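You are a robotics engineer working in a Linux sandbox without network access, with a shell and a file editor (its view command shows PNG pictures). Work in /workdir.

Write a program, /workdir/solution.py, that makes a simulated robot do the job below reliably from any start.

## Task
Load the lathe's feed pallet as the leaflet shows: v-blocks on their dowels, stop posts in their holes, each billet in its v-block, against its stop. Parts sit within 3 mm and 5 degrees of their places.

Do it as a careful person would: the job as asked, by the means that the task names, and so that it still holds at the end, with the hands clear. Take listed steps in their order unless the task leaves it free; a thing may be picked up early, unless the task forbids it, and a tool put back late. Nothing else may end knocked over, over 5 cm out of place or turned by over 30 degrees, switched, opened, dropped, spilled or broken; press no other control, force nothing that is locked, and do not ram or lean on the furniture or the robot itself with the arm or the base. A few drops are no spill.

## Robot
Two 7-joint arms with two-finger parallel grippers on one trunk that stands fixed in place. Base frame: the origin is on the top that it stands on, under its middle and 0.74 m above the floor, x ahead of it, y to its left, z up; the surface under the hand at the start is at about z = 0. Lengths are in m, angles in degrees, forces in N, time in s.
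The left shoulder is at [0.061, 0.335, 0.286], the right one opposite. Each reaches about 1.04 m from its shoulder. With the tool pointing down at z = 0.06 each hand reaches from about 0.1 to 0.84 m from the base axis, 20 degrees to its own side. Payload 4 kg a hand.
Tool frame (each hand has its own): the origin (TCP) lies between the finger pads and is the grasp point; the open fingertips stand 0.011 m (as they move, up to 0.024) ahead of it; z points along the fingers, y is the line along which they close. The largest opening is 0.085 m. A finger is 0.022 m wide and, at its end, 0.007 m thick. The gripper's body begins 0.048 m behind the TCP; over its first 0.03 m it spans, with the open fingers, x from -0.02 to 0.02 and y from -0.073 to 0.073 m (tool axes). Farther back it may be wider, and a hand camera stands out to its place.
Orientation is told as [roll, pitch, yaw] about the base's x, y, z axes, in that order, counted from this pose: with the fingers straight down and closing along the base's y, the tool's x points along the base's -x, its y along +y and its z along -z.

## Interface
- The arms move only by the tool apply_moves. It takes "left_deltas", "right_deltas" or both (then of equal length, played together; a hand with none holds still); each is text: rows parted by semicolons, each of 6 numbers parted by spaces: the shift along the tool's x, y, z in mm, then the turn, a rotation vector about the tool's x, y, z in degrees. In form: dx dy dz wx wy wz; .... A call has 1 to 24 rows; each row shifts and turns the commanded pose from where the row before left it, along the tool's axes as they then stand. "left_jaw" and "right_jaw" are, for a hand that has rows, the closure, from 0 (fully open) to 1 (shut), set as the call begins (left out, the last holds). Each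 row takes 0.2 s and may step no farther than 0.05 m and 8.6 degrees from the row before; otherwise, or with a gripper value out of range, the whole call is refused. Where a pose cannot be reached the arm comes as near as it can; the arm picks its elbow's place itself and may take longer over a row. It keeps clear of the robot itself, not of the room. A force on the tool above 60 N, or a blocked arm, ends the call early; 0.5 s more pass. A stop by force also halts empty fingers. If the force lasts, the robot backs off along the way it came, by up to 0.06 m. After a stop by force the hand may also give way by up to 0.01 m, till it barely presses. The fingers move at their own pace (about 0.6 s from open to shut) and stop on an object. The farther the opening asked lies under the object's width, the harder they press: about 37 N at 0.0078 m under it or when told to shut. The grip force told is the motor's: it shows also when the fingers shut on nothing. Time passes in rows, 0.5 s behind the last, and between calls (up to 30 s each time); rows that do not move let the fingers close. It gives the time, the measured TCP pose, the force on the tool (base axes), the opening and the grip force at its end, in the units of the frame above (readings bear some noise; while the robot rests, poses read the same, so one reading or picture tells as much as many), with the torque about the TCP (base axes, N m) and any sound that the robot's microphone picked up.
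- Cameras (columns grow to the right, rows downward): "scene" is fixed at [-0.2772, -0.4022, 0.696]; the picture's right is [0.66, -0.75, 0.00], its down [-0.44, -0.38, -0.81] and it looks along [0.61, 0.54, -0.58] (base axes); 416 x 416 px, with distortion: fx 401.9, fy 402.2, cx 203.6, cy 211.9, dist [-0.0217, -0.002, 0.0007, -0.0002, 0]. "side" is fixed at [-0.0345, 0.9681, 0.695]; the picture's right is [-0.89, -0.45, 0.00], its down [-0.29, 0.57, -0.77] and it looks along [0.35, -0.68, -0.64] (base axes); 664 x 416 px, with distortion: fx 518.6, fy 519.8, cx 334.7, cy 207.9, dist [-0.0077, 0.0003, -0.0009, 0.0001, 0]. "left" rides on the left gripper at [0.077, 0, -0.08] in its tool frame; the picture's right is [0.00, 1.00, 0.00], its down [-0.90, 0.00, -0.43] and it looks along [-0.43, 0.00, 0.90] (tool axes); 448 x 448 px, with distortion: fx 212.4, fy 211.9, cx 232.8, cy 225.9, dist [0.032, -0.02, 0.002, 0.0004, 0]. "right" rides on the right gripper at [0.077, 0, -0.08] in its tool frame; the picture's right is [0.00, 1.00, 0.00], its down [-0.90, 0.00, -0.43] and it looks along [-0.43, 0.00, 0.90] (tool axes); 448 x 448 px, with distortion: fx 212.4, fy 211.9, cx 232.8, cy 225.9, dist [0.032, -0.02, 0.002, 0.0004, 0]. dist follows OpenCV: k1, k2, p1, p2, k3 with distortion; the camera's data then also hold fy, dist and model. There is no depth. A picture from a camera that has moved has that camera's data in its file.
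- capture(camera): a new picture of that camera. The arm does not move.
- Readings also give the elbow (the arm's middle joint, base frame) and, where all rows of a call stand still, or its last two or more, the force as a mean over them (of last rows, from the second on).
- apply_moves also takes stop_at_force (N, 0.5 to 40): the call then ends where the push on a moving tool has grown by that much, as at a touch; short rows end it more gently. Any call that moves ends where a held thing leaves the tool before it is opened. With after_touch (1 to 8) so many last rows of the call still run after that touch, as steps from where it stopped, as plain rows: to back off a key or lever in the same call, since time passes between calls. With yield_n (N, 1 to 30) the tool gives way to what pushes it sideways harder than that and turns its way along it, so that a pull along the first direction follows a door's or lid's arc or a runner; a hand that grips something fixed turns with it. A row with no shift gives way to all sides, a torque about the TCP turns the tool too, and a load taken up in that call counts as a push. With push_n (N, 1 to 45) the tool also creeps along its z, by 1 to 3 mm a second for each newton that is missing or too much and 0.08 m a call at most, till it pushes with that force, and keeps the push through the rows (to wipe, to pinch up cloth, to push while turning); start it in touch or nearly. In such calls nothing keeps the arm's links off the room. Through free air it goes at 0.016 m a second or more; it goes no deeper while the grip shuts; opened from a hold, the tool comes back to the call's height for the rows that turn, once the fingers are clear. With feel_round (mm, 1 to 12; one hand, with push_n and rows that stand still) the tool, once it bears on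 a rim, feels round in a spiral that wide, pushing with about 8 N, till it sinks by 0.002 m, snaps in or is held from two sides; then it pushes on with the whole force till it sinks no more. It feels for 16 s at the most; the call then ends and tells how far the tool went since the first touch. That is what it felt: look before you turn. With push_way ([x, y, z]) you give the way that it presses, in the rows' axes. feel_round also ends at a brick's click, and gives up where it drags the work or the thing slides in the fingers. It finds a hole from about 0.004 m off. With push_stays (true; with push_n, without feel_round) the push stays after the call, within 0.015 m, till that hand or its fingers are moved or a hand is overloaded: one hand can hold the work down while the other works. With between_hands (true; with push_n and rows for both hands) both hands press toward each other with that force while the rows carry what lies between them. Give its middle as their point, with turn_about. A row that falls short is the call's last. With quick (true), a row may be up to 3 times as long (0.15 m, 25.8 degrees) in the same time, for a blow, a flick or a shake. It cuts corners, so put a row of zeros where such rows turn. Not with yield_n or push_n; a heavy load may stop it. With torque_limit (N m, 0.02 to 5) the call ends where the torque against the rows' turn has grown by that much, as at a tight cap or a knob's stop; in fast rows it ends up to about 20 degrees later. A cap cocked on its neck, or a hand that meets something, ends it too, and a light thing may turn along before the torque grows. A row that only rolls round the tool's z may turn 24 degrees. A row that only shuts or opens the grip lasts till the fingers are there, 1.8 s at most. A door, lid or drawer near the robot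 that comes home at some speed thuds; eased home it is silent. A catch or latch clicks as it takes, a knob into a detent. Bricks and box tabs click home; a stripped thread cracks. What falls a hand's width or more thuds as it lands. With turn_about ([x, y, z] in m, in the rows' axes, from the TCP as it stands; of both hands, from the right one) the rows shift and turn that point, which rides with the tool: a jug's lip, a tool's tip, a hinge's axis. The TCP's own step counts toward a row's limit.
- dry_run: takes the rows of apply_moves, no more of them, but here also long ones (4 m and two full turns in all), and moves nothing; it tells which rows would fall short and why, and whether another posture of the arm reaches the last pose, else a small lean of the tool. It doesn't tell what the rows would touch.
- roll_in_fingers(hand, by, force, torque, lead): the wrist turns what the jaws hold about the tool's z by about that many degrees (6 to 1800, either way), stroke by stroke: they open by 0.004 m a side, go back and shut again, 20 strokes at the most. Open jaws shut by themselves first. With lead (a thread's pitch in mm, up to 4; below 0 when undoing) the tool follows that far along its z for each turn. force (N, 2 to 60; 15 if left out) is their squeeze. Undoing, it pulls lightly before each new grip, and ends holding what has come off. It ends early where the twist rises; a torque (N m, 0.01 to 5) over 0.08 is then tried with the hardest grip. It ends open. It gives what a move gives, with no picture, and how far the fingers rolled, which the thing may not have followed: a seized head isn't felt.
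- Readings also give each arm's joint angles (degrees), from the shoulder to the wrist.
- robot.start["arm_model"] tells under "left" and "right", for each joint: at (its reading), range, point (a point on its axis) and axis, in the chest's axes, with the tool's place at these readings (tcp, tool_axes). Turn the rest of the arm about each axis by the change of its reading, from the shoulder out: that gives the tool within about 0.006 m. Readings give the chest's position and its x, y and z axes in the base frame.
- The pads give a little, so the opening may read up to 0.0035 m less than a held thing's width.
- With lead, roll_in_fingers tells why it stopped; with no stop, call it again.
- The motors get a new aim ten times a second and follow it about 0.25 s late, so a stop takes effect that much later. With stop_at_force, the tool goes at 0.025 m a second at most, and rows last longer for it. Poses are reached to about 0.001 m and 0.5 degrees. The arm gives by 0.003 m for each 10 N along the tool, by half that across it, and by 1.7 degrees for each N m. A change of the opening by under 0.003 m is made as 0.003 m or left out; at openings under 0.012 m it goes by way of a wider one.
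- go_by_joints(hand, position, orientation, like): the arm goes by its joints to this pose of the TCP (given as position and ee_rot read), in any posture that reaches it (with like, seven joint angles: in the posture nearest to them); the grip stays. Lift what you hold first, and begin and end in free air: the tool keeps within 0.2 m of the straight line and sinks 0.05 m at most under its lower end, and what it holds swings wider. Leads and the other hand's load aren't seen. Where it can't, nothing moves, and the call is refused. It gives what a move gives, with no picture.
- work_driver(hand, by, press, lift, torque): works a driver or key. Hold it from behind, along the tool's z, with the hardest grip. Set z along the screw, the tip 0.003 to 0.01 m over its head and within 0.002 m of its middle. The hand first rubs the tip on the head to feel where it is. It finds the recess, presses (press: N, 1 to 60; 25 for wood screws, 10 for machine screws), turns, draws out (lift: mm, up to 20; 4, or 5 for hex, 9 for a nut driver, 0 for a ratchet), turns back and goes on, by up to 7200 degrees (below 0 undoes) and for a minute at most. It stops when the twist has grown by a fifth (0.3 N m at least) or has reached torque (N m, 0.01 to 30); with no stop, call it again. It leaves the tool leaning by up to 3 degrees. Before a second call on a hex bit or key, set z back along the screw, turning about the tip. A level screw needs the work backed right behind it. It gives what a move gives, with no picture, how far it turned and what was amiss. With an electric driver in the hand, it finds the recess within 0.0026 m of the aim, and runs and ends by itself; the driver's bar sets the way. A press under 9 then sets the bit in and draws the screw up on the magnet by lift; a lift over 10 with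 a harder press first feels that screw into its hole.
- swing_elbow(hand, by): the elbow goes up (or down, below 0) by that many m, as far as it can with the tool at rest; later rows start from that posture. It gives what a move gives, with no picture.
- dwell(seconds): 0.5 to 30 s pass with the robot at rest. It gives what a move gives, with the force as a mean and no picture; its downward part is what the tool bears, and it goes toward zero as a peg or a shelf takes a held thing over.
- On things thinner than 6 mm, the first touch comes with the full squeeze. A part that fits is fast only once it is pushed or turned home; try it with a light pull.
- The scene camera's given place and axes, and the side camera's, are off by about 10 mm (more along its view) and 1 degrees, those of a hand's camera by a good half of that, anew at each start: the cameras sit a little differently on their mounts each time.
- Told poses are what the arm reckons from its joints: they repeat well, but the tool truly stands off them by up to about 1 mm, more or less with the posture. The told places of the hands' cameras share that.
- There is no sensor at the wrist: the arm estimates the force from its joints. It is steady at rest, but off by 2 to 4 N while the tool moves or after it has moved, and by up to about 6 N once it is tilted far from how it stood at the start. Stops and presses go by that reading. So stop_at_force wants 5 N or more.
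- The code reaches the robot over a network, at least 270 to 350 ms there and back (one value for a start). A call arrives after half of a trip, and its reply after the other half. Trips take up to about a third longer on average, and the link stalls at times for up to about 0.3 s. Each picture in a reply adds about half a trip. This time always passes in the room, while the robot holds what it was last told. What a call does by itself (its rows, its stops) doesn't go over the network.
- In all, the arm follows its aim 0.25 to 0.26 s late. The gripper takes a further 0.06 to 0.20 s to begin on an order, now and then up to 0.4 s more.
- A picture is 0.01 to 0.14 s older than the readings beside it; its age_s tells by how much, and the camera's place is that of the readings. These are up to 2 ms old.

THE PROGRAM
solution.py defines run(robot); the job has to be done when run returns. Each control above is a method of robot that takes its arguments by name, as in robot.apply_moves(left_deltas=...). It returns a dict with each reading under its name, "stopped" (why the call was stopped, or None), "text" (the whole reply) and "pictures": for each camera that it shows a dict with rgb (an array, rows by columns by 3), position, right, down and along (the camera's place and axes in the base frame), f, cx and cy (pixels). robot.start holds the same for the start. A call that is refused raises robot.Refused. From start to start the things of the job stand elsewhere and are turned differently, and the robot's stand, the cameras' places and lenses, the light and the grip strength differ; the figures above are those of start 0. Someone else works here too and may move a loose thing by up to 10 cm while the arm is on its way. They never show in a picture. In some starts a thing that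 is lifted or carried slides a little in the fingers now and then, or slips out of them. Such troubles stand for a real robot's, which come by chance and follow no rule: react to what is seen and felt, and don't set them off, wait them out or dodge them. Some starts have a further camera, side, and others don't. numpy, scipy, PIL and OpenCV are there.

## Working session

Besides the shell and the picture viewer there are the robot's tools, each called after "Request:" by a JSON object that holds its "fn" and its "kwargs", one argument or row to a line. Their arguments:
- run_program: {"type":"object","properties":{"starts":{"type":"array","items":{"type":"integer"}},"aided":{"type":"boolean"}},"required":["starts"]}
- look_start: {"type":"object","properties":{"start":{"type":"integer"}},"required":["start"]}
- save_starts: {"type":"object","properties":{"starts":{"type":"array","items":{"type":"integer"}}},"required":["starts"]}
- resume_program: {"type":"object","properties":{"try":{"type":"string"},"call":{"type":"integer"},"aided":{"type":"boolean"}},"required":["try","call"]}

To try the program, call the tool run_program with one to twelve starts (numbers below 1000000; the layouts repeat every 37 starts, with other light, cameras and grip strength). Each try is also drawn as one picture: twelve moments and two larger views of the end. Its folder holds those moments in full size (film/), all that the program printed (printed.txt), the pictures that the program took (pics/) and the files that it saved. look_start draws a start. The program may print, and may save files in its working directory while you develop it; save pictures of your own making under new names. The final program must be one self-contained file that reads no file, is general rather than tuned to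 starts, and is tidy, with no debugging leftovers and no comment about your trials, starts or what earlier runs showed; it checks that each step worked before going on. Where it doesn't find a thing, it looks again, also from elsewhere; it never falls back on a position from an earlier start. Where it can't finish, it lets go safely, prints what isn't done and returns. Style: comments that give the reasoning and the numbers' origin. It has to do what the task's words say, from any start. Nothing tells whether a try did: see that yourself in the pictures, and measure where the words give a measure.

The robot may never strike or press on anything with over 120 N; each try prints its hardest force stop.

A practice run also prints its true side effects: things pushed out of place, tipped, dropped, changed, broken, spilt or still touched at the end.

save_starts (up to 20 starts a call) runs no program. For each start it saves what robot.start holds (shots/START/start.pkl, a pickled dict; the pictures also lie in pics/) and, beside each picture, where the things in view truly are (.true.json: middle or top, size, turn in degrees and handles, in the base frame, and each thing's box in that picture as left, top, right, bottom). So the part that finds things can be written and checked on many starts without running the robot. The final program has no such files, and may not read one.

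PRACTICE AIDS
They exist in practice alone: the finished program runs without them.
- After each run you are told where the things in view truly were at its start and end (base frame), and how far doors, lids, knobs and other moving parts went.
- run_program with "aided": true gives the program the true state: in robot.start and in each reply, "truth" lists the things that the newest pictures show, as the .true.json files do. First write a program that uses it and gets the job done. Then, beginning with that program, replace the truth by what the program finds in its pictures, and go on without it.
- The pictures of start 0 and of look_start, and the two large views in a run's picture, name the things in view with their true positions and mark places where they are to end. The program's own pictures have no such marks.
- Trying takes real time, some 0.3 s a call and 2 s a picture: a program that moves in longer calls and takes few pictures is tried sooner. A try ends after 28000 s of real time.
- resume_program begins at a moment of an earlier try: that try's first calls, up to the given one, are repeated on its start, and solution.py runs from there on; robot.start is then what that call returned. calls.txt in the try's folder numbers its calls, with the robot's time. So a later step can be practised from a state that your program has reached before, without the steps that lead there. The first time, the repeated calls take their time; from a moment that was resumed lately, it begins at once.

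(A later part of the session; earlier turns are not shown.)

```bash
cd /workdir && ls dev dev/parts dev/bak | head -80 && wc -l dev/parts/*.py && cat dev/build.sh
```

```text
dev:
a.png
b.png
ba.py
bak
base.py
brief.py
build.sh
cal.pkl
cam.py
data.py
gaps.py
he0.pkl
kin0.py
lib.py
mkcal.py
mont.py
old_job.py
old_view.py
parts
rec.py
replay.py
side0.png
side1.png
side2.png
stub.py
sub.py
survey_collector.py
t_body.py
t_find.py
t_fit.py
t_fit2.py
t_fix.py
t_holes.py
t_inhand.py
t_model.py
t_plan.py
t_scene.py
t_shove.py
t_vis.py
tab.py
x.py
x2.py
x_capture.py

dev/bak:
24140012.tgz
24142137.tgz
24143033.tgz
24150531.tgz
24160327.tgz
24165021.tgz
24170910.tgz
24174926.tgz

dev/parts:
a_head.py
b_geom.py
c_shapes.py
d_view.py
e_arm.py
f_parts.py
f_search.py
g_plan.py
h_scene.py
i_job.py
   20 dev/parts/a_head.py
  160 dev/parts/b_geom.py
  136 dev/parts/c_shapes.py
  226 dev/parts/d_view.py
  196 dev/parts/e_arm.py
  123 dev/parts/f_parts.py
  125 dev/parts/f_search.py
  202 dev/parts/g_plan.py
  241 dev/parts/h_scene.py
  412 dev/parts/i_job.py
 1841 total
#!/bin/bash
# build.sh [final|dev]
cd /workdir; cat dev/parts/*.py > solution.py
[ "$1" != final ] && cat dev/stub.py >> solution.py
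tar czf dev/bak/$(date +%d%H%M%S).tgz dev/parts
python3 -c "import ast;ast.parse(open('solution.py').read())" && wc -l solution.py
```

```bash
cd /workdir && cat dev/parts/a_head.py dev/parts/g_plan.py
```

```text
"""Load the lathe's feed pallet: five v-blocks, five stop posts, five billets.

Everything is found with the two hand cameras, by fitting the edges of solid
models to the pictures.  Each part is then fetched with a grip chosen for reach
and clearance, measured again in the fingers above its place, set down against
a force limit and inspected.  Lengths are in m, angles in degrees, forces in N.
"""
import itertools
from collections import namedtuple
from contextlib import suppress
from functools import cached_property, lru_cache

import cv2
import numpy as np
from scipy.ndimage import maximum_filter
from scipy.optimize import differential_evolution
from scipy.spatial import ConvexHull
from scipy.spatial.distance import cdist
from scipy.spatial.transform import Rotation

# ------------------------------------------------------------------ planning

PAD_HALF = 0.011        # half a finger's width
LEANS = (0, *(sign * lean for lean in (8, 16, 24, 30, 36, 42, 48, 55) for sign in (1, -1)))
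HOVER = 0.06            # height over a grip or a seat at which free moves end

# A way to take hold of a part: the tool's pose, the gap on the part and the gap on the way to it.  The
# part then goes to its place, or aside to be taken anew, or is only shoved by the shut fingertips.
Move = namedtuple("Move", "cost side tool width opening aside shove", defaults=(np.inf,) + (None,) * 6)


def raised(T, height):
    return shift(0, 0, height) @ T


def backed(T, distance):
    """The tool drawn back between its pads, as nearly straight up as they allow."""
    return shift(distance * unit(Z - T[2, 1] * T[:3, 1])) @ T


def hand_points(T, gap):
    return carry(T, hand_shape(round(gap * 1000)).skin)


def effort(side, T):
    """How little a tool pose is liked: upright and well within reach is best."""
    lean = np.degrees(np.arccos(np.clip(-T[2, 2], -1, 1)))
    if lean > 65:
        return np.inf
    worst = max(strain(side, T), strain(side, raised(T, HOVER)))
    return (lean / 25) ** 2 + 2 * worst ** 2 if worst < 1 else np.inf


def crowding(side, T, width, opening, obstacles, least=0.0005):
    """A cost for little room round the hand as it comes, grips and leaves; infinite where it would touch."""
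    if clearance(link_points(side, T), obstacles, 0.08) < 0.07:
        return np.inf
    closed = hand_points(T, width)
    if closed[:, 2].min() < least or clearance(closed, obstacles, 0.003) < least:
        return np.inf
    points = np.vstack([hand_points(backed(T, h), opening) for h in (0, 0.012, 0.03, HOVER)])
    room = clearance(points, obstacles, 0.006)
    if min(room, points[:, 2].min()) < least:
        return np.inf
    # The robot keeps the hand farther from its own columns than it needs to, and may stop short there.
    return (0.006 - room) / 0.004 + 5 * (clearance(hand_points(T, OPEN), ROBOT) < 0.012)


def grasps(part, pose):
    """(cost, tool pose, width) for the ways to hold a part that lies at pose."""
    floor = max(0, carry(pose, part.shape.corners)[:, 2].min())
    for centre, across, width, cost in part.holds:
        centre, across = carry(pose, centre), pose[:3, :3] @ across
        if abs(across[2]) > 0.45:
            continue
        down = unit(across[2] * across - Z)
        deepest = min(part.depth, centre[2] - floor - 0.003 - abs(across[2]) * (width / 2 + 0.012))
        for (depth, extra), lean, sign in itertools.product(((deepest, 0), (deepest / 2, 1)), LEANS, (1, -1)):
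            if depth < 0.0015:
                continue
            # The pads' lowest corner lies depth under the centre, and the centre
            # lies in the middle of the span of the pads that reaches below it.
            fingers = turn(lean * across)[:3, :3] @ down
            sine, cosine = abs(np.sin(np.radians(lean))), np.cos(np.radians(lean))
            span = min(2 * PAD_HALF, depth / max(sine, 1e-6))
            bite = (depth - span / 2 * sine) / cosine
            low_side = np.sign(lean) * np.cross(fingers, across)
            T = shift(centre - (fingertip(width) - bite) * fingers - (PAD_HALF - span / 2) * low_side)
            T[:3, :3] = np.c_[np.cross(sign * across, fingers), sign * across, fingers]
            yield cost + extra + (2 * PAD_HALF - span) / 0.010, T, width


def best_put(side, part, grip, width, seats, obstacles, limit=np.inf, least=0.0005):
    """The cheapest way to set a held part on one of seats, (cost, pose): cost and the part's pose."""
    options = [(cost + effort(side, seat @ spin @ inv(grip)), seat @ spin)
               for cost, seat in seats for spin in part.spins]
    best = (np.inf, None)
    for cost, pose in sorted(options, key=lambda o: o[0]):
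        if cost >= min(limit, best[0]):
            break
        cost += crowding(side, pose @ inv(grip), width, width + 0.008, obstacles, least)
        if cost < best[0]:
            best = (cost, pose)
    return best


def best_move(part, pose, seats, obstacles, handicap, limit=np.inf):
    """The cheapest Move under a limit that takes a part from pose to one of seats, or anywhere if they are None.

    obstacles are given for each side; handicap(side, tool pose) is an added cost.
    """
    options = [(cost + handicap(side, T) + effort(side, T), side, T, width)
               for cost, T, width in grasps(part, pose) for side in SHOULDER]
    best = Move()
    for cost, side, T, width in sorted(options, key=lambda o: o[0]):
        if cost >= limit:
            break
        if clearance(hand_points(T, width + 0.003), [(part.shape, pose)], 0.001) < 0:
            continue
        extra, opening = min((extra + crowding(side, T, width, opening, obstacles[side]), opening) for extra, opening
                             in ((0, min(width + 0.016, OPEN)), (1, width + 0.007)))
        cost += extra
        if seats and cost < limit:
            cost += best_put(side, part, inv(T) @ pose, width, seats, obstacles[side], limit - cost)[0]
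        if cost < limit:
            best, limit = Move(cost, side, T, width, opening), cost
    return best


def bearing_on(part, T, direction):
    """The shut fingers, drawn back from T till they are just free of a part: in its groove, or behind it.

    They are also moved sideways, so that they will push in line with its middle and not turn it.
    """
    fingers, backs = carry(T, finger_shape(0).skin), np.arange(-0.016, 0.1, 0.002)
    fingers = fingers[fingers[:, 2] < fingers[:, 2].min() + 0.04]
    swept = (fingers - backs[:, None, None] * direction).reshape(-1, 3)
    gaps = part.shape.distance(carry(inv(part.pose), swept)).reshape(len(backs), -1)
    last = np.diff((gaps.min(1) > 0.001) * 1).argmax()          # the last step at which they touch
    contact = fingers[gaps[last] < gaps[last].min() + 0.0015].mean(0)
    across = np.cross(Z, direction)
    return shift((carry(part.pose, part.shape.middle) - contact) @ across * across - backs[last + 1] * direction) @ T


def ways_out(part, obstacles):
    """(cost, shift) for pushes, square to a part's faces, that bring it where the fingers can get round it."""
    points = carry(part.pose, part.shape.skin)
    level = min(part.pose[:3, :3].T, key=lambda axis: abs(axis[2]))
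    for angle in heading(level) + np.arange(0, 360, 90):
        best = (np.inf, None)
        for length in (0.03, 0.06, 0.09):
            way = length * turn(angle * Z)[:3, 0]
            swept = np.vstack([points + k * way + 0.004 * Z for k in (0.2, 0.4, 0.6, 0.8, 1)])
            if clearance(swept, obstacles["left"]) > -0.001:
                grip = best_move(part, shift(way) @ part.pose, None, obstacles, lambda *_: 0, 12)
                best = min(best, (30 * length + grip.cost, way), key=lambda o: o[0])
        if best[0] < np.inf:
            yield best


def best_shove(part, obstacles, seed):
    """The cheapest Move that pushes a part out of a tight place with the shut fingertips."""
    heights, middle = carry(part.pose, part.shape.skin)[:, 2], carry(part.pose, part.shape.middle)
    low, top = max(heights.min(), 0) + 0.008, heights.max() - 0.003

    def shove(x, side, way):
        """At the edge of its reach the arm may manage only a share of the way; the next shove goes on from there."""
        lean_x, lean_y, spin, height, share = x
        tool = turn([lean_x, lean_y, 0]) @ turn(spin * Z) @ DOWN
        T = bearing_on(part, shift(np.r_[middle[:2], height] - fingertip(0) * tool[:3, 2]) @ tool, unit(way))
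        path = [backed(T, HOVER), T, shift(share * way / 2) @ T, shift(share * way) @ T]
        points = np.vstack([hand_points(U, 0) for U in path])
        room = min(clearance(points, obstacles[side], 0.012), points[:, 2].min() + 0.008,
                   clearance(link_points(side, path[-1]), obstacles[side], 0.08) - 0.068)
        worst = max(strain(side, U) for U in path)
        cost = ((lean_x ** 2 + lean_y ** 2) / 40 ** 2 + 100 * (height - low) + 4 * (1 - share)
                + 2 * worst ** 2 + 50 * max(0, worst - 0.8) + 1000 * (0.012 - room))
        return cost, Move(cost, side, T, 0, 0, shove=share * way + 0.002 * unit(way)) if room > 0.002 and worst < 1 \
            else Move()

    best = Move()
    bounds = [(-50, 50), (-50, 50), (0, 360), (low, top), (0.25, 1)]
    for (cost, way), side in itertools.product(sorted(ways_out(part, obstacles), key=lambda o: o[0]), SHOULDER):
        if cost < best.cost:
            x = differential_evolution(lambda x: shove(x, side, way)[0], bounds, maxiter=25, popsize=8,
                                       seed=seed, polish=False).x
            move = shove(x, side, way)[1]
            best = min(best, move._replace(cost=cost + move.cost), key=lambda m: m.cost)
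    return best


def route(arm, goal, obstacles, gap):
    """Poses from where the arm is to goal, at the lowest level that is clear; None if there is none."""
    side = arm.side
    cloud = hand_shape(round(gap * 1000)).skin
    if arm.load:
        cloud = np.vstack([cloud, carry(arm.grip, arm.load.shape.skin)])

    def room(T):
        points = carry(T, cloud)
        return min(points[:, 2].min(), clearance(points, obstacles, 0.02),
                   clearance(link_points(side, T), obstacles, 0.08) - 0.06)

    # Near its two ends a path may be as tight, and as near the joints' limits, as the ends are.
    ends = [(T[:3, 3], room(T) - 0.002) for T in (arm.aim, goal)]
    limit = max(1, strain(side, arm.aim) + 0.1)

    def free(T, margin):
        need = min([margin] + [least + 0.15 * norm((T[:3, 3] - at)[:2]) for at, least in ends])
        return strain(side, T) <= limit and room(T) >= need

    start, end = to_polar(side, arm.aim), to_polar(side, goal)
    levels = (0, 0.11, 0.14, 0.18, 0.24, 0.33, 0.40)
    for margin, level, radius in itertools.product((0.018, 0.010), levels, (None, 0.36, 0.5)):
        lifted = [np.r_[p[:2], max(p[2], level), p[3:]] for p in (start, end)]
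        detour = [np.r_[radius, p[1:]] for p in lifted] if radius else []
        poses = polar_path(side, [start, lifted[0], *detour, lifted[1], end], 0.03)
        if all(free(T, margin) for T in poses):
            return poses or [goal]
    return None
```

```bash
cd /workdir && cat dev/parts/i_job.py
```

```text
# ------------------------------------------------------------------- the job

# Views of the bench from well over the leaflet's top (0.26), as polar poses of the left hand.
SURVEY = [(0.34, -7, 0.40, 0, 0, 27), (0.33, 2, 0.40, -10, 0, 98),
          (0.23, -28, 0.38, 5, -9, 208), (0.44, -40, 0.36, 14, 5, 290)]
WIDER = [(0.50, -30, 0.38, 0, -10, 180), (0.52, 0, 0.38, 0, -10, 90), (0.36, 0, 0.38, 0, 0, 270)]
TOUCH = 8           # a force that is surely a touch: the reading drifts by up to 4 N in a move
TRIES = 10          # of looking for or fetching one part, before the job is given up


def mirrored(side, polar):
    s = MIRROR[side]
    return np.multiply(polar, (1, s, 1, s, 1, s)) + (0, 0, 0, 0, 0, 180 - 180 * s)


def same_grip(a, b):
    """Whether two grips, each a side and a tool pose, are nearly the same."""
    return a[0] == b[0] and np.less(apart(a[1], b[1]), (0.025, 20)).all()


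class Job:
    def __init__(self, robot):
        self.scene = Scene()
        self.arms = {side: Arm(robot, side) for side in SHOULDER}
        self.working = None         # the arm that has the bench; the other one is parked

    # ---- getting about

    def travel(self, arm, goal, gap=None):
        other = self.arms[OTHER[arm.side]]
        obstacles = self.scene.obstacles() + arm_body(other.side, other.pose)
        poses = route(arm, goal, obstacles, max(arm.gap, gap or 0))
        if poses is None:
            raise Trouble(f"no clear way for the {arm.side} hand")
        if not arm.follow(poses + [goal], gap):
            raise Trouble(f"the {arm.side} hand was {arm.stopped}")
        arm.aim = arm.pose
        if apart(arm.pose, goal)[0] > 0.03:
            raise Trouble(f"the {arm.side} hand fell short")
        arm.reach(goal, 0.006)

    def park(self, arm):
        self.travel(arm, self.scene.parking(arm.side), OPEN)

    def use(self, side):
        if self.working not in (None, self.arms[side]):
            self.park(self.working)
        self.working = self.arms[side]
        return self.working

    def look_at(self, point, height, spin, sides=SHOULDER):
        """A view of a point of the bench, from a height or as near above it as there is room; or None."""
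        def dislike(side):
            return abs(norm((point - SHOULDER[side])[:2]) - 0.45) + 0.1 * (self.arms[side] is not self.working)

        for extra, side in itertools.product((0, 0.08, 0.18), sorted(sides, key=dislike)):
            goal = pointing(side, point, height + extra, spin)
            obstacles = self.scene.barriers(side)
            if (strain(side, goal) < 0.9 and clearance(hand_points(goal, OPEN), obstacles) > 0.02
                    and clearance(link_points(side, goal), obstacles, 0.1) > 0.08):
                with suppress(Trouble):
                    self.travel(self.use(side), goal, OPEN)
                    return self.working.look()
        return None

    # ---- finding things

    def survey(self, stops):
        """Views from high up, where no knowledge of the bench is needed."""
        views = []
        for side, arm in self.arms.items():
            for stop in stops:
                arm.follow(polar_path(side, [to_polar(side, arm.aim), mirrored(side, stop)], 0.04))
                arm.line(arm.aim)
                views.append(arm.look())
            arm.follow(polar_path(side, [to_polar(side, arm.aim), np.array((0.32, 0, 0.40, 0, 0, 180))], 0.04))
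        return views

    def calibrate(self, side):
        """Find where a camera sits on its hand, from views of the pallet's rings from three sides."""
        arm, pallet = self.arms[side], self.scene.pallet
        views = []
        for stops in (((0.20, 180), (0.13, 280), (0.12, 180), (0.13, 80)), ((0.16, 130), (0.16, 230))):
            views += filter(None, [self.look_at(pallet.pose[:3, 3], *stop, [side]) for stop in stops])
            for flip in (0, 180) if len(views) > 2 else ():
                mount, pose, support = fit_mount(views, pallet.shape, pallet.pose @ turn(flip * Z))
                if support > 0.7:
                    arm.camera.mount, pallet.pose = mount, pose
                    return views
        raise Trouble(f"the {side} camera could not be calibrated on the pallet")

    def begin(self):
        for side, arm in self.arms.items():
            first = from_polar(side, mirrored(side, SURVEY[0]))
            arm.line(shift(first[:3, 3] - arm.aim[:3, 3]) @ arm.aim, 0.04)
            arm.swing(first)
        views = self.survey(SURVEY)
        for arm in self.arms.values():
            arm.camera.bench = bench_tones([view for view in views if view.camera is arm.camera])
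        if not self.scene.find_fixtures(views):
            views += self.survey(WIDER)
            if not self.scene.find_fixtures(views):
                raise Trouble("the pallet or the post rack was not found")
        self.working = self.arms["left"]
        for side in ("right", "left"):
            views += self.calibrate(side)
        self.scene.refine_fixtures(views)
        for part in self.scene.missing():
            self.scene.find(part, views, self.scene.bench)

    def hunt(self, part):
        """Look for a part round where it was last seen, then all over the bench."""
        scene, views = self.scene, []
        if part.last_seen is not None:
            point, part.fallen = part.last_seen * (1, 1, 0), True
            spins = np.array([290, 180, 70]) + 15 * (part.tries % 3 - 1)    # never quite the same views twice
            views += filter(None, [self.look_at(point, 0.16, spin) for spin in spins])
            if views and scene.find(part, views, (shift(point), 0.22, 0.22)):
                return
        for point in scene.grid(0.3, 0.15):
            views += filter(None, [self.look_at(point, 0.25, 180)])
            if views and scene.find(part, views, scene.bench):
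                return
        raise Trouble(f"the {part.name} was not found")

    # ---- fetching

    def plan(self, part, begun=None):
        """The best Move for bringing a part nearer its place.  One that is begun is kept unless much worse."""
        def handicap(side, T):
            arm = self.arms[side]
            change = 0.3 + 0.2 if arm is not self.working else 0.002 * apart(arm.aim, T)[1]
            anew = 4 if begun and not same_grip((begun.side, begun.tool), (side, T)) else 0
            return change + anew + 3 * sum(same_grip(failure, (side, T)) for failure in part.failures)

        scene = self.scene
        obstacles = {side: scene.barriers(side, part) for side in SHOULDER}
        best = best_move(part, part.pose, [(0, scene.seat(part))], obstacles, handicap)
        if best.cost > 9:       # so awkward that it may be better to set it down and take it anew
            detour = best_move(part, part.pose, scene.spare_seats(part), obstacles, handicap, best.cost - 5)
            best = detour._replace(cost=detour.cost + 5, aside=True) if detour.side else best
        if best.cost > 24:      # there is no grip, or each has failed
            shove = best_shove(part, obstacles, handicap)
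            best = shove._replace(cost=24) if shove.side else best
        return best

    def peek(self, arm, T):
        """A pose over a grip and to one side, so that this view and the next give a part's height."""
        def room(U):
            return clearance(hand_points(U, OPEN), self.scene.obstacles(), 0.03) - 0.02 * strain(arm.side, U) ** 2

        best = max((backed(shift(y * T[:3, 1]) @ T, 0.09) for y in (-0.07, 0.07)), key=room)
        return best if room(best) > 0.012 else backed(T, 0.09)

    def approach(self, part, plan):
        """Bring the open fingers over a part, measuring it on the way.  Returns the plan as it then stands."""
        scene = self.scene
        for _ in range(4):
            if not plan.side:
                break
            side, T, opening = plan.side, plan.tool, plan.opening
            arm, views = self.use(side), []
            for stop, gap in ((self.peek(arm, T), OPEN), (backed(T, 0.04), opening)):
                part.failures.append((side, T))     # till it proves to be within reach
                self.travel(arm, stop, gap)
                part.failures.pop()
                views.append(arm.look())
                scene.check_round(T[:3, 3], views[-1], part)
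                there = scene.check(part, views[-1])
                if not there:
                    break
            if part.pose is None:
                raise Trouble(f"the {part.name} is not where it was")
            if there:
                scene.measure(part, views)
            plan = self.plan(part, plan if there else None)
            if there and same_grip((plan.side, plan.tool), (side, T)):
                return plan
        scene.lose(part)        # so that it is looked at afresh
        raise Trouble(f"there is no way to take the {part.name}")

    def go_down(self, part, plan):
        """Bring the fingers down round a part, or beside it."""
        arm, T = self.working, plan.tool
        self.travel(arm, backed(T, 0.028), plan.opening)
        arm.reach(backed(T, 0.028), 0.001)
        arm.line(T, 0.005, stop_at_force=TOUCH)
        if apart(arm.pose, T)[0] > 0.0035:
            raise Trouble(f"the fingers did not get down at the {part.name}")

    def shove(self, part, way):
        """Push a part along the bench, slowly so that a billet does not roll on."""
        arm, start = self.working, self.working.pose[:3, 3]
        arm.line(shift(way) @ arm.aim, 0.004, stop_at_force=12)
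        part.pose = shift((arm.pose[:3, 3] - start) * (1, 1, 0) - 0.002 * unit(way)) @ part.pose
        self.scene.lose(part)
        arm.line(shift(-0.004 * unit(way)) @ arm.aim)
        arm.line(backed(arm.aim, HOVER))

    def take(self, part, plan):
        """Grip a part and lift it."""
        arm, grip, width, opening = self.working, inv(plan.tool) @ part.pose, plan.width, plan.opening
        arm.fingers(0)
        if not width - 0.004 < arm.gap < width + 0.002:     # the pads give by up to 3.5 mm
            felt = arm.gap
            arm.fingers(opening)
            if isinstance(part, Billet) and self.scene.tell_apart(part, felt):
                raise Trouble(f"what looked like the {part.name} is another")
            self.scene.lose(part)
            raise Trouble(f"the fingers did not close on the {part.name} as they should")
        grip[[0, 2], 3] = (inv(arm.pose) @ part.pose)[[0, 2], 3]    # the pads centre it and square it
        arm.load, arm.grip, arm.width = part, grip, width
        part.held, part.last_rest, part.pose = True, part.pose, None
        start = arm.aim
        # Slowly at first: it may have to come out of a hole or off its dowels.
        if not arm.follow([raised(start, h) for h in (0.004, 0.008, 0.013, 0.02, 0.03, 0.045, HOVER)]):
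            raise Trouble(f"lifting the {part.name}, the hand was {arm.stopped}")

    # ---- setting down

    def measure_load(self, arm, view):
        """Where the part sits in the fingers now: its weight may have drawn it down the pads, or tipped it."""
        part = arm.load
        if not arm.holding():
            raise Trouble(f"the {part.name} has slipped out")
        axes = view.hand @ turn(angle_about(Z, -view.hand[2, :3] * (1, 0, 1), Y) * Y)       # z down the pads
        (pose, support), wide = (fit_pose([view], part.shape, view.hand @ arm.grip,
                                          (0.0007, 0.0005, slide, 0.7, tilt, 0.7), axes=axes)
                                 for slide, tilt in ((0.001, 2), (0.007, 7)))
        if wide[1] > support + 0.05:
            pose, support = wide
        if support > 0.4:
            arm.grip = inv(view.hand) @ pose

    def choose_seat(self, arm, seats):
        """The plan's margin may be used up by now: a fingertip that touches down first does no harm."""
        obstacles = self.scene.barriers(arm.side)
        seat = best_put(arm.side, arm.load, arm.grip, arm.width, seats, obstacles, least=-0.002)[1]
        if seat is None:
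            raise Trouble(f"held as it is, the {arm.load.name} cannot be set down there")
        return seat

    def release(self, arm, seat):
        """Let go of the part and draw back.  Returns a view of it."""
        part, start = arm.load, arm.aim
        arm.fingers(min(arm.width + 0.008, OPEN))
        arm.load, part.held, part.fallen, part.pose = None, False, False, part.normal(seat)
        arm.follow([backed(start, h) for h in (0.005, 0.012, 0.02, 0.03, 0.04, 0.04)])
        view = arm.look()
        arm.line(backed(start, HOVER))
        return view

    def set_aside(self, arm):
        """Set the held part down on a free patch of the bench."""
        part, scene = arm.load, self.scene
        seat = self.choose_seat(arm, scene.spare_seats(part))
        self.travel(arm, raised(seat @ inv(arm.grip), HOVER))
        view = arm.look()
        self.measure_load(arm, view)
        arm.reach(raised(seat @ inv(arm.grip), 0.012))
        arm.line(raised(seat @ inv(arm.grip), -0.003), 0.003, stop_at_force=TOUCH)
        self.release(arm, seat)

    def load(self, arm):
        """Set the held part in its place on the pallet."""
        part, scene = arm.load, self.scene
        short = -0.005 if isinstance(part, Billet) else 0   # a billet goes down well clear of its stop

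        def tool(height):
            return scene.pallet.pose @ shift(0, short, height) @ place @ inv(arm.grip)

        def measure():
            view = arm.look()
            self.measure_load(arm, view)
            if not scene.check_pallet(view, [(part.shape, view.hand @ arm.grip)]):
                raise Trouble("the pallet is not where it was")

        def is_stuck():
            return arm.holding() and arm.pose[2, 3] - tool(0)[2, 3] > 0.004

        for attempt in range(4):
            place = inv(scene.pallet.pose) @ self.choose_seat(arm, [(0, scene.seat(part))])
            self.travel(arm, tool(HOVER))
            measure()
            if not np.less(apart(arm.pose, tool(HOVER)), (0.010, 6)).all():
                continue        # the part has slid or the pallet was moved: the way down is planned anew
            arm.reach(tool(part.lead + 0.008))
            measure()
            arm.reach(tool(part.lead + 0.003), 0.0005)
            arm.line(tool(-0.005), 0.003, stop_at_force=TOUCH)
            if is_stuck():
                for _ in range(5):
                    if is_stuck():
                        arm.settle(tool(-0.003)[2, 3])
                if is_stuck() and attempt:
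                    arm.feel_in()
                self.measure_load(arm, arm.look())      # the pressing may only have pushed it up the pads
            if arm.holding() and not is_stuck():
                break
            arm.line(raised(arm.pose, HOVER), 0.01)
        else:
            raise Trouble(f"the {part.name} does not go into its place")
        if short:
            self.slide_home(arm)
        view = self.release(arm, scene.pallet.pose @ place)
        scene.check_pallet(view)
        part.done = scene.seated(part, [view])

    def slide_home(self, arm):
        """Slide a billet along its groove till it just touches the stop, which a push would tip in its hole."""
        scene, part = self.scene, arm.load
        arm.line(raised(arm.pose, 0.0003))      # pressed into the groove, it would lag behind
        for _ in range(3):
            view = arm.look()
            scene.check_pallet(view, [(part.shape, view.hand @ arm.grip)])
            felt = -(inv(scene.seat(part)) @ view.hand @ arm.grip)[2, 3]
            seen, support = scene.stop_gap(part, [view], felt)
            gap = seen if support > 0.4 else felt
            if gap < 0.0004:
                return
            arm.line(shift((gap + 0.0001) * scene.pallet.pose[:3, 1]) @ arm.aim, 0.002)

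    # ---- the whole

    def recover(self):
        """After a trouble: get the hand clear, and set down or account for what it held."""
        arm = self.working
        part = arm.load
        if part and not arm.holding():
            part.held, part.last_seen, arm.load = False, carry(arm.pose @ arm.grip, part.shape.middle), None
        arm.aim = arm.pose
        rise = 0.12 - hand_points(arm.pose, arm.gap)[:, 2].min()
        if rise > 0:
            arm.line(raised(arm.aim, rise) if arm.load else backed(arm.aim, rise), 0.01)
        if arm.load:
            self.set_aside(arm)

    def advance(self, parts):
        """Deal with one of the parts of a step: the first that is easy to take, or else the easiest.

        One that has fallen may lie in the others' way, and so comes first while there is hope.
        """
        plans = []
        for part in sorted(parts, key=lambda part: part.pose is not None and not part.fallen):
            if part.pose is None:
                part.tries += 1
                self.hunt(part)
            plans.append((self.plan(part), part))
            if plans[-1][0].cost < 3 or part.fallen and part.tries < TRIES / 2:
                break
        plan, part = min(plans, key=lambda option: option[0].cost)
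        part.tries += 1
        plan = self.approach(part, plan)
        part.failures.append((plan.side, plan.tool))        # till the part is up
        self.go_down(part, plan)
        if plan.shove is not None:
            return self.shove(part, plan.shove)
        self.take(part, plan)
        part.failures.pop()
        return self.set_aside(self.working) if plan.aside else self.load(self.working)

    def inspect(self):
        """Look the loaded pallet over; what has been nudged is done again."""
        scene = self.scene
        for stations in ((0, 1), (2, 3, 4)):
            point = carry(scene.pallet.pose, np.array([PITCH * (np.mean(stations) - 2), 0.02, 0]))
            views = list(filter(None, [self.look_at(point, 0.13, spin) for spin in (240, 120)]))
            for part in scene.parts:
                if part.done and part.station in stations and not isinstance(part, Block):
                    # Part and pallet are measured in the same picture, so that the camera's own error drops out.
                    clear = best_views(views, part.shape, part.pose, scene.sights(part), 1, 0.6)
                    if clear and scene.check_pallet(clear[0]):
                        part.done = scene.seated(part, clear)

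    def work(self):
        parts = self.scene.parts
        while todo := [part for part in parts if not part.done]:
            if max(part.tries for part in todo) >= TRIES:
                return
            try:
                if self.working.load:
                    todo[0].tries += 1
                    self.recover()
                self.advance([part for part in todo if part.step == todo[0].step])
                if all(part.done for part in parts):
                    self.inspect()
            except Trouble as trouble:
                print(f"Trouble: {trouble}.")
                with suppress(Trouble):
                    self.recover()

    def finish(self):
        """Leave the hands empty and clear."""
        arm = self.working
        if arm and arm.load:
            arm.line(raised(arm.aim, -arm.aim[2, 3]), 0.01, stop_at_force=TOUCH)
            self.release(arm, arm.pose @ arm.grip)
        if arm:
            with suppress(Trouble):
                self.park(arm)


def run(robot):
    job = Job(robot)
    try:
        job.begin()
        job.work()
    except (Trouble, robot.Refused) as trouble:
        print(f"Giving up: {trouble}.")
    job.finish()
    left = [part.name for part in job.scene.parts if not part.done]
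    print("Not done: " + ", ".join(left) if left else "The pallet is loaded.")
```

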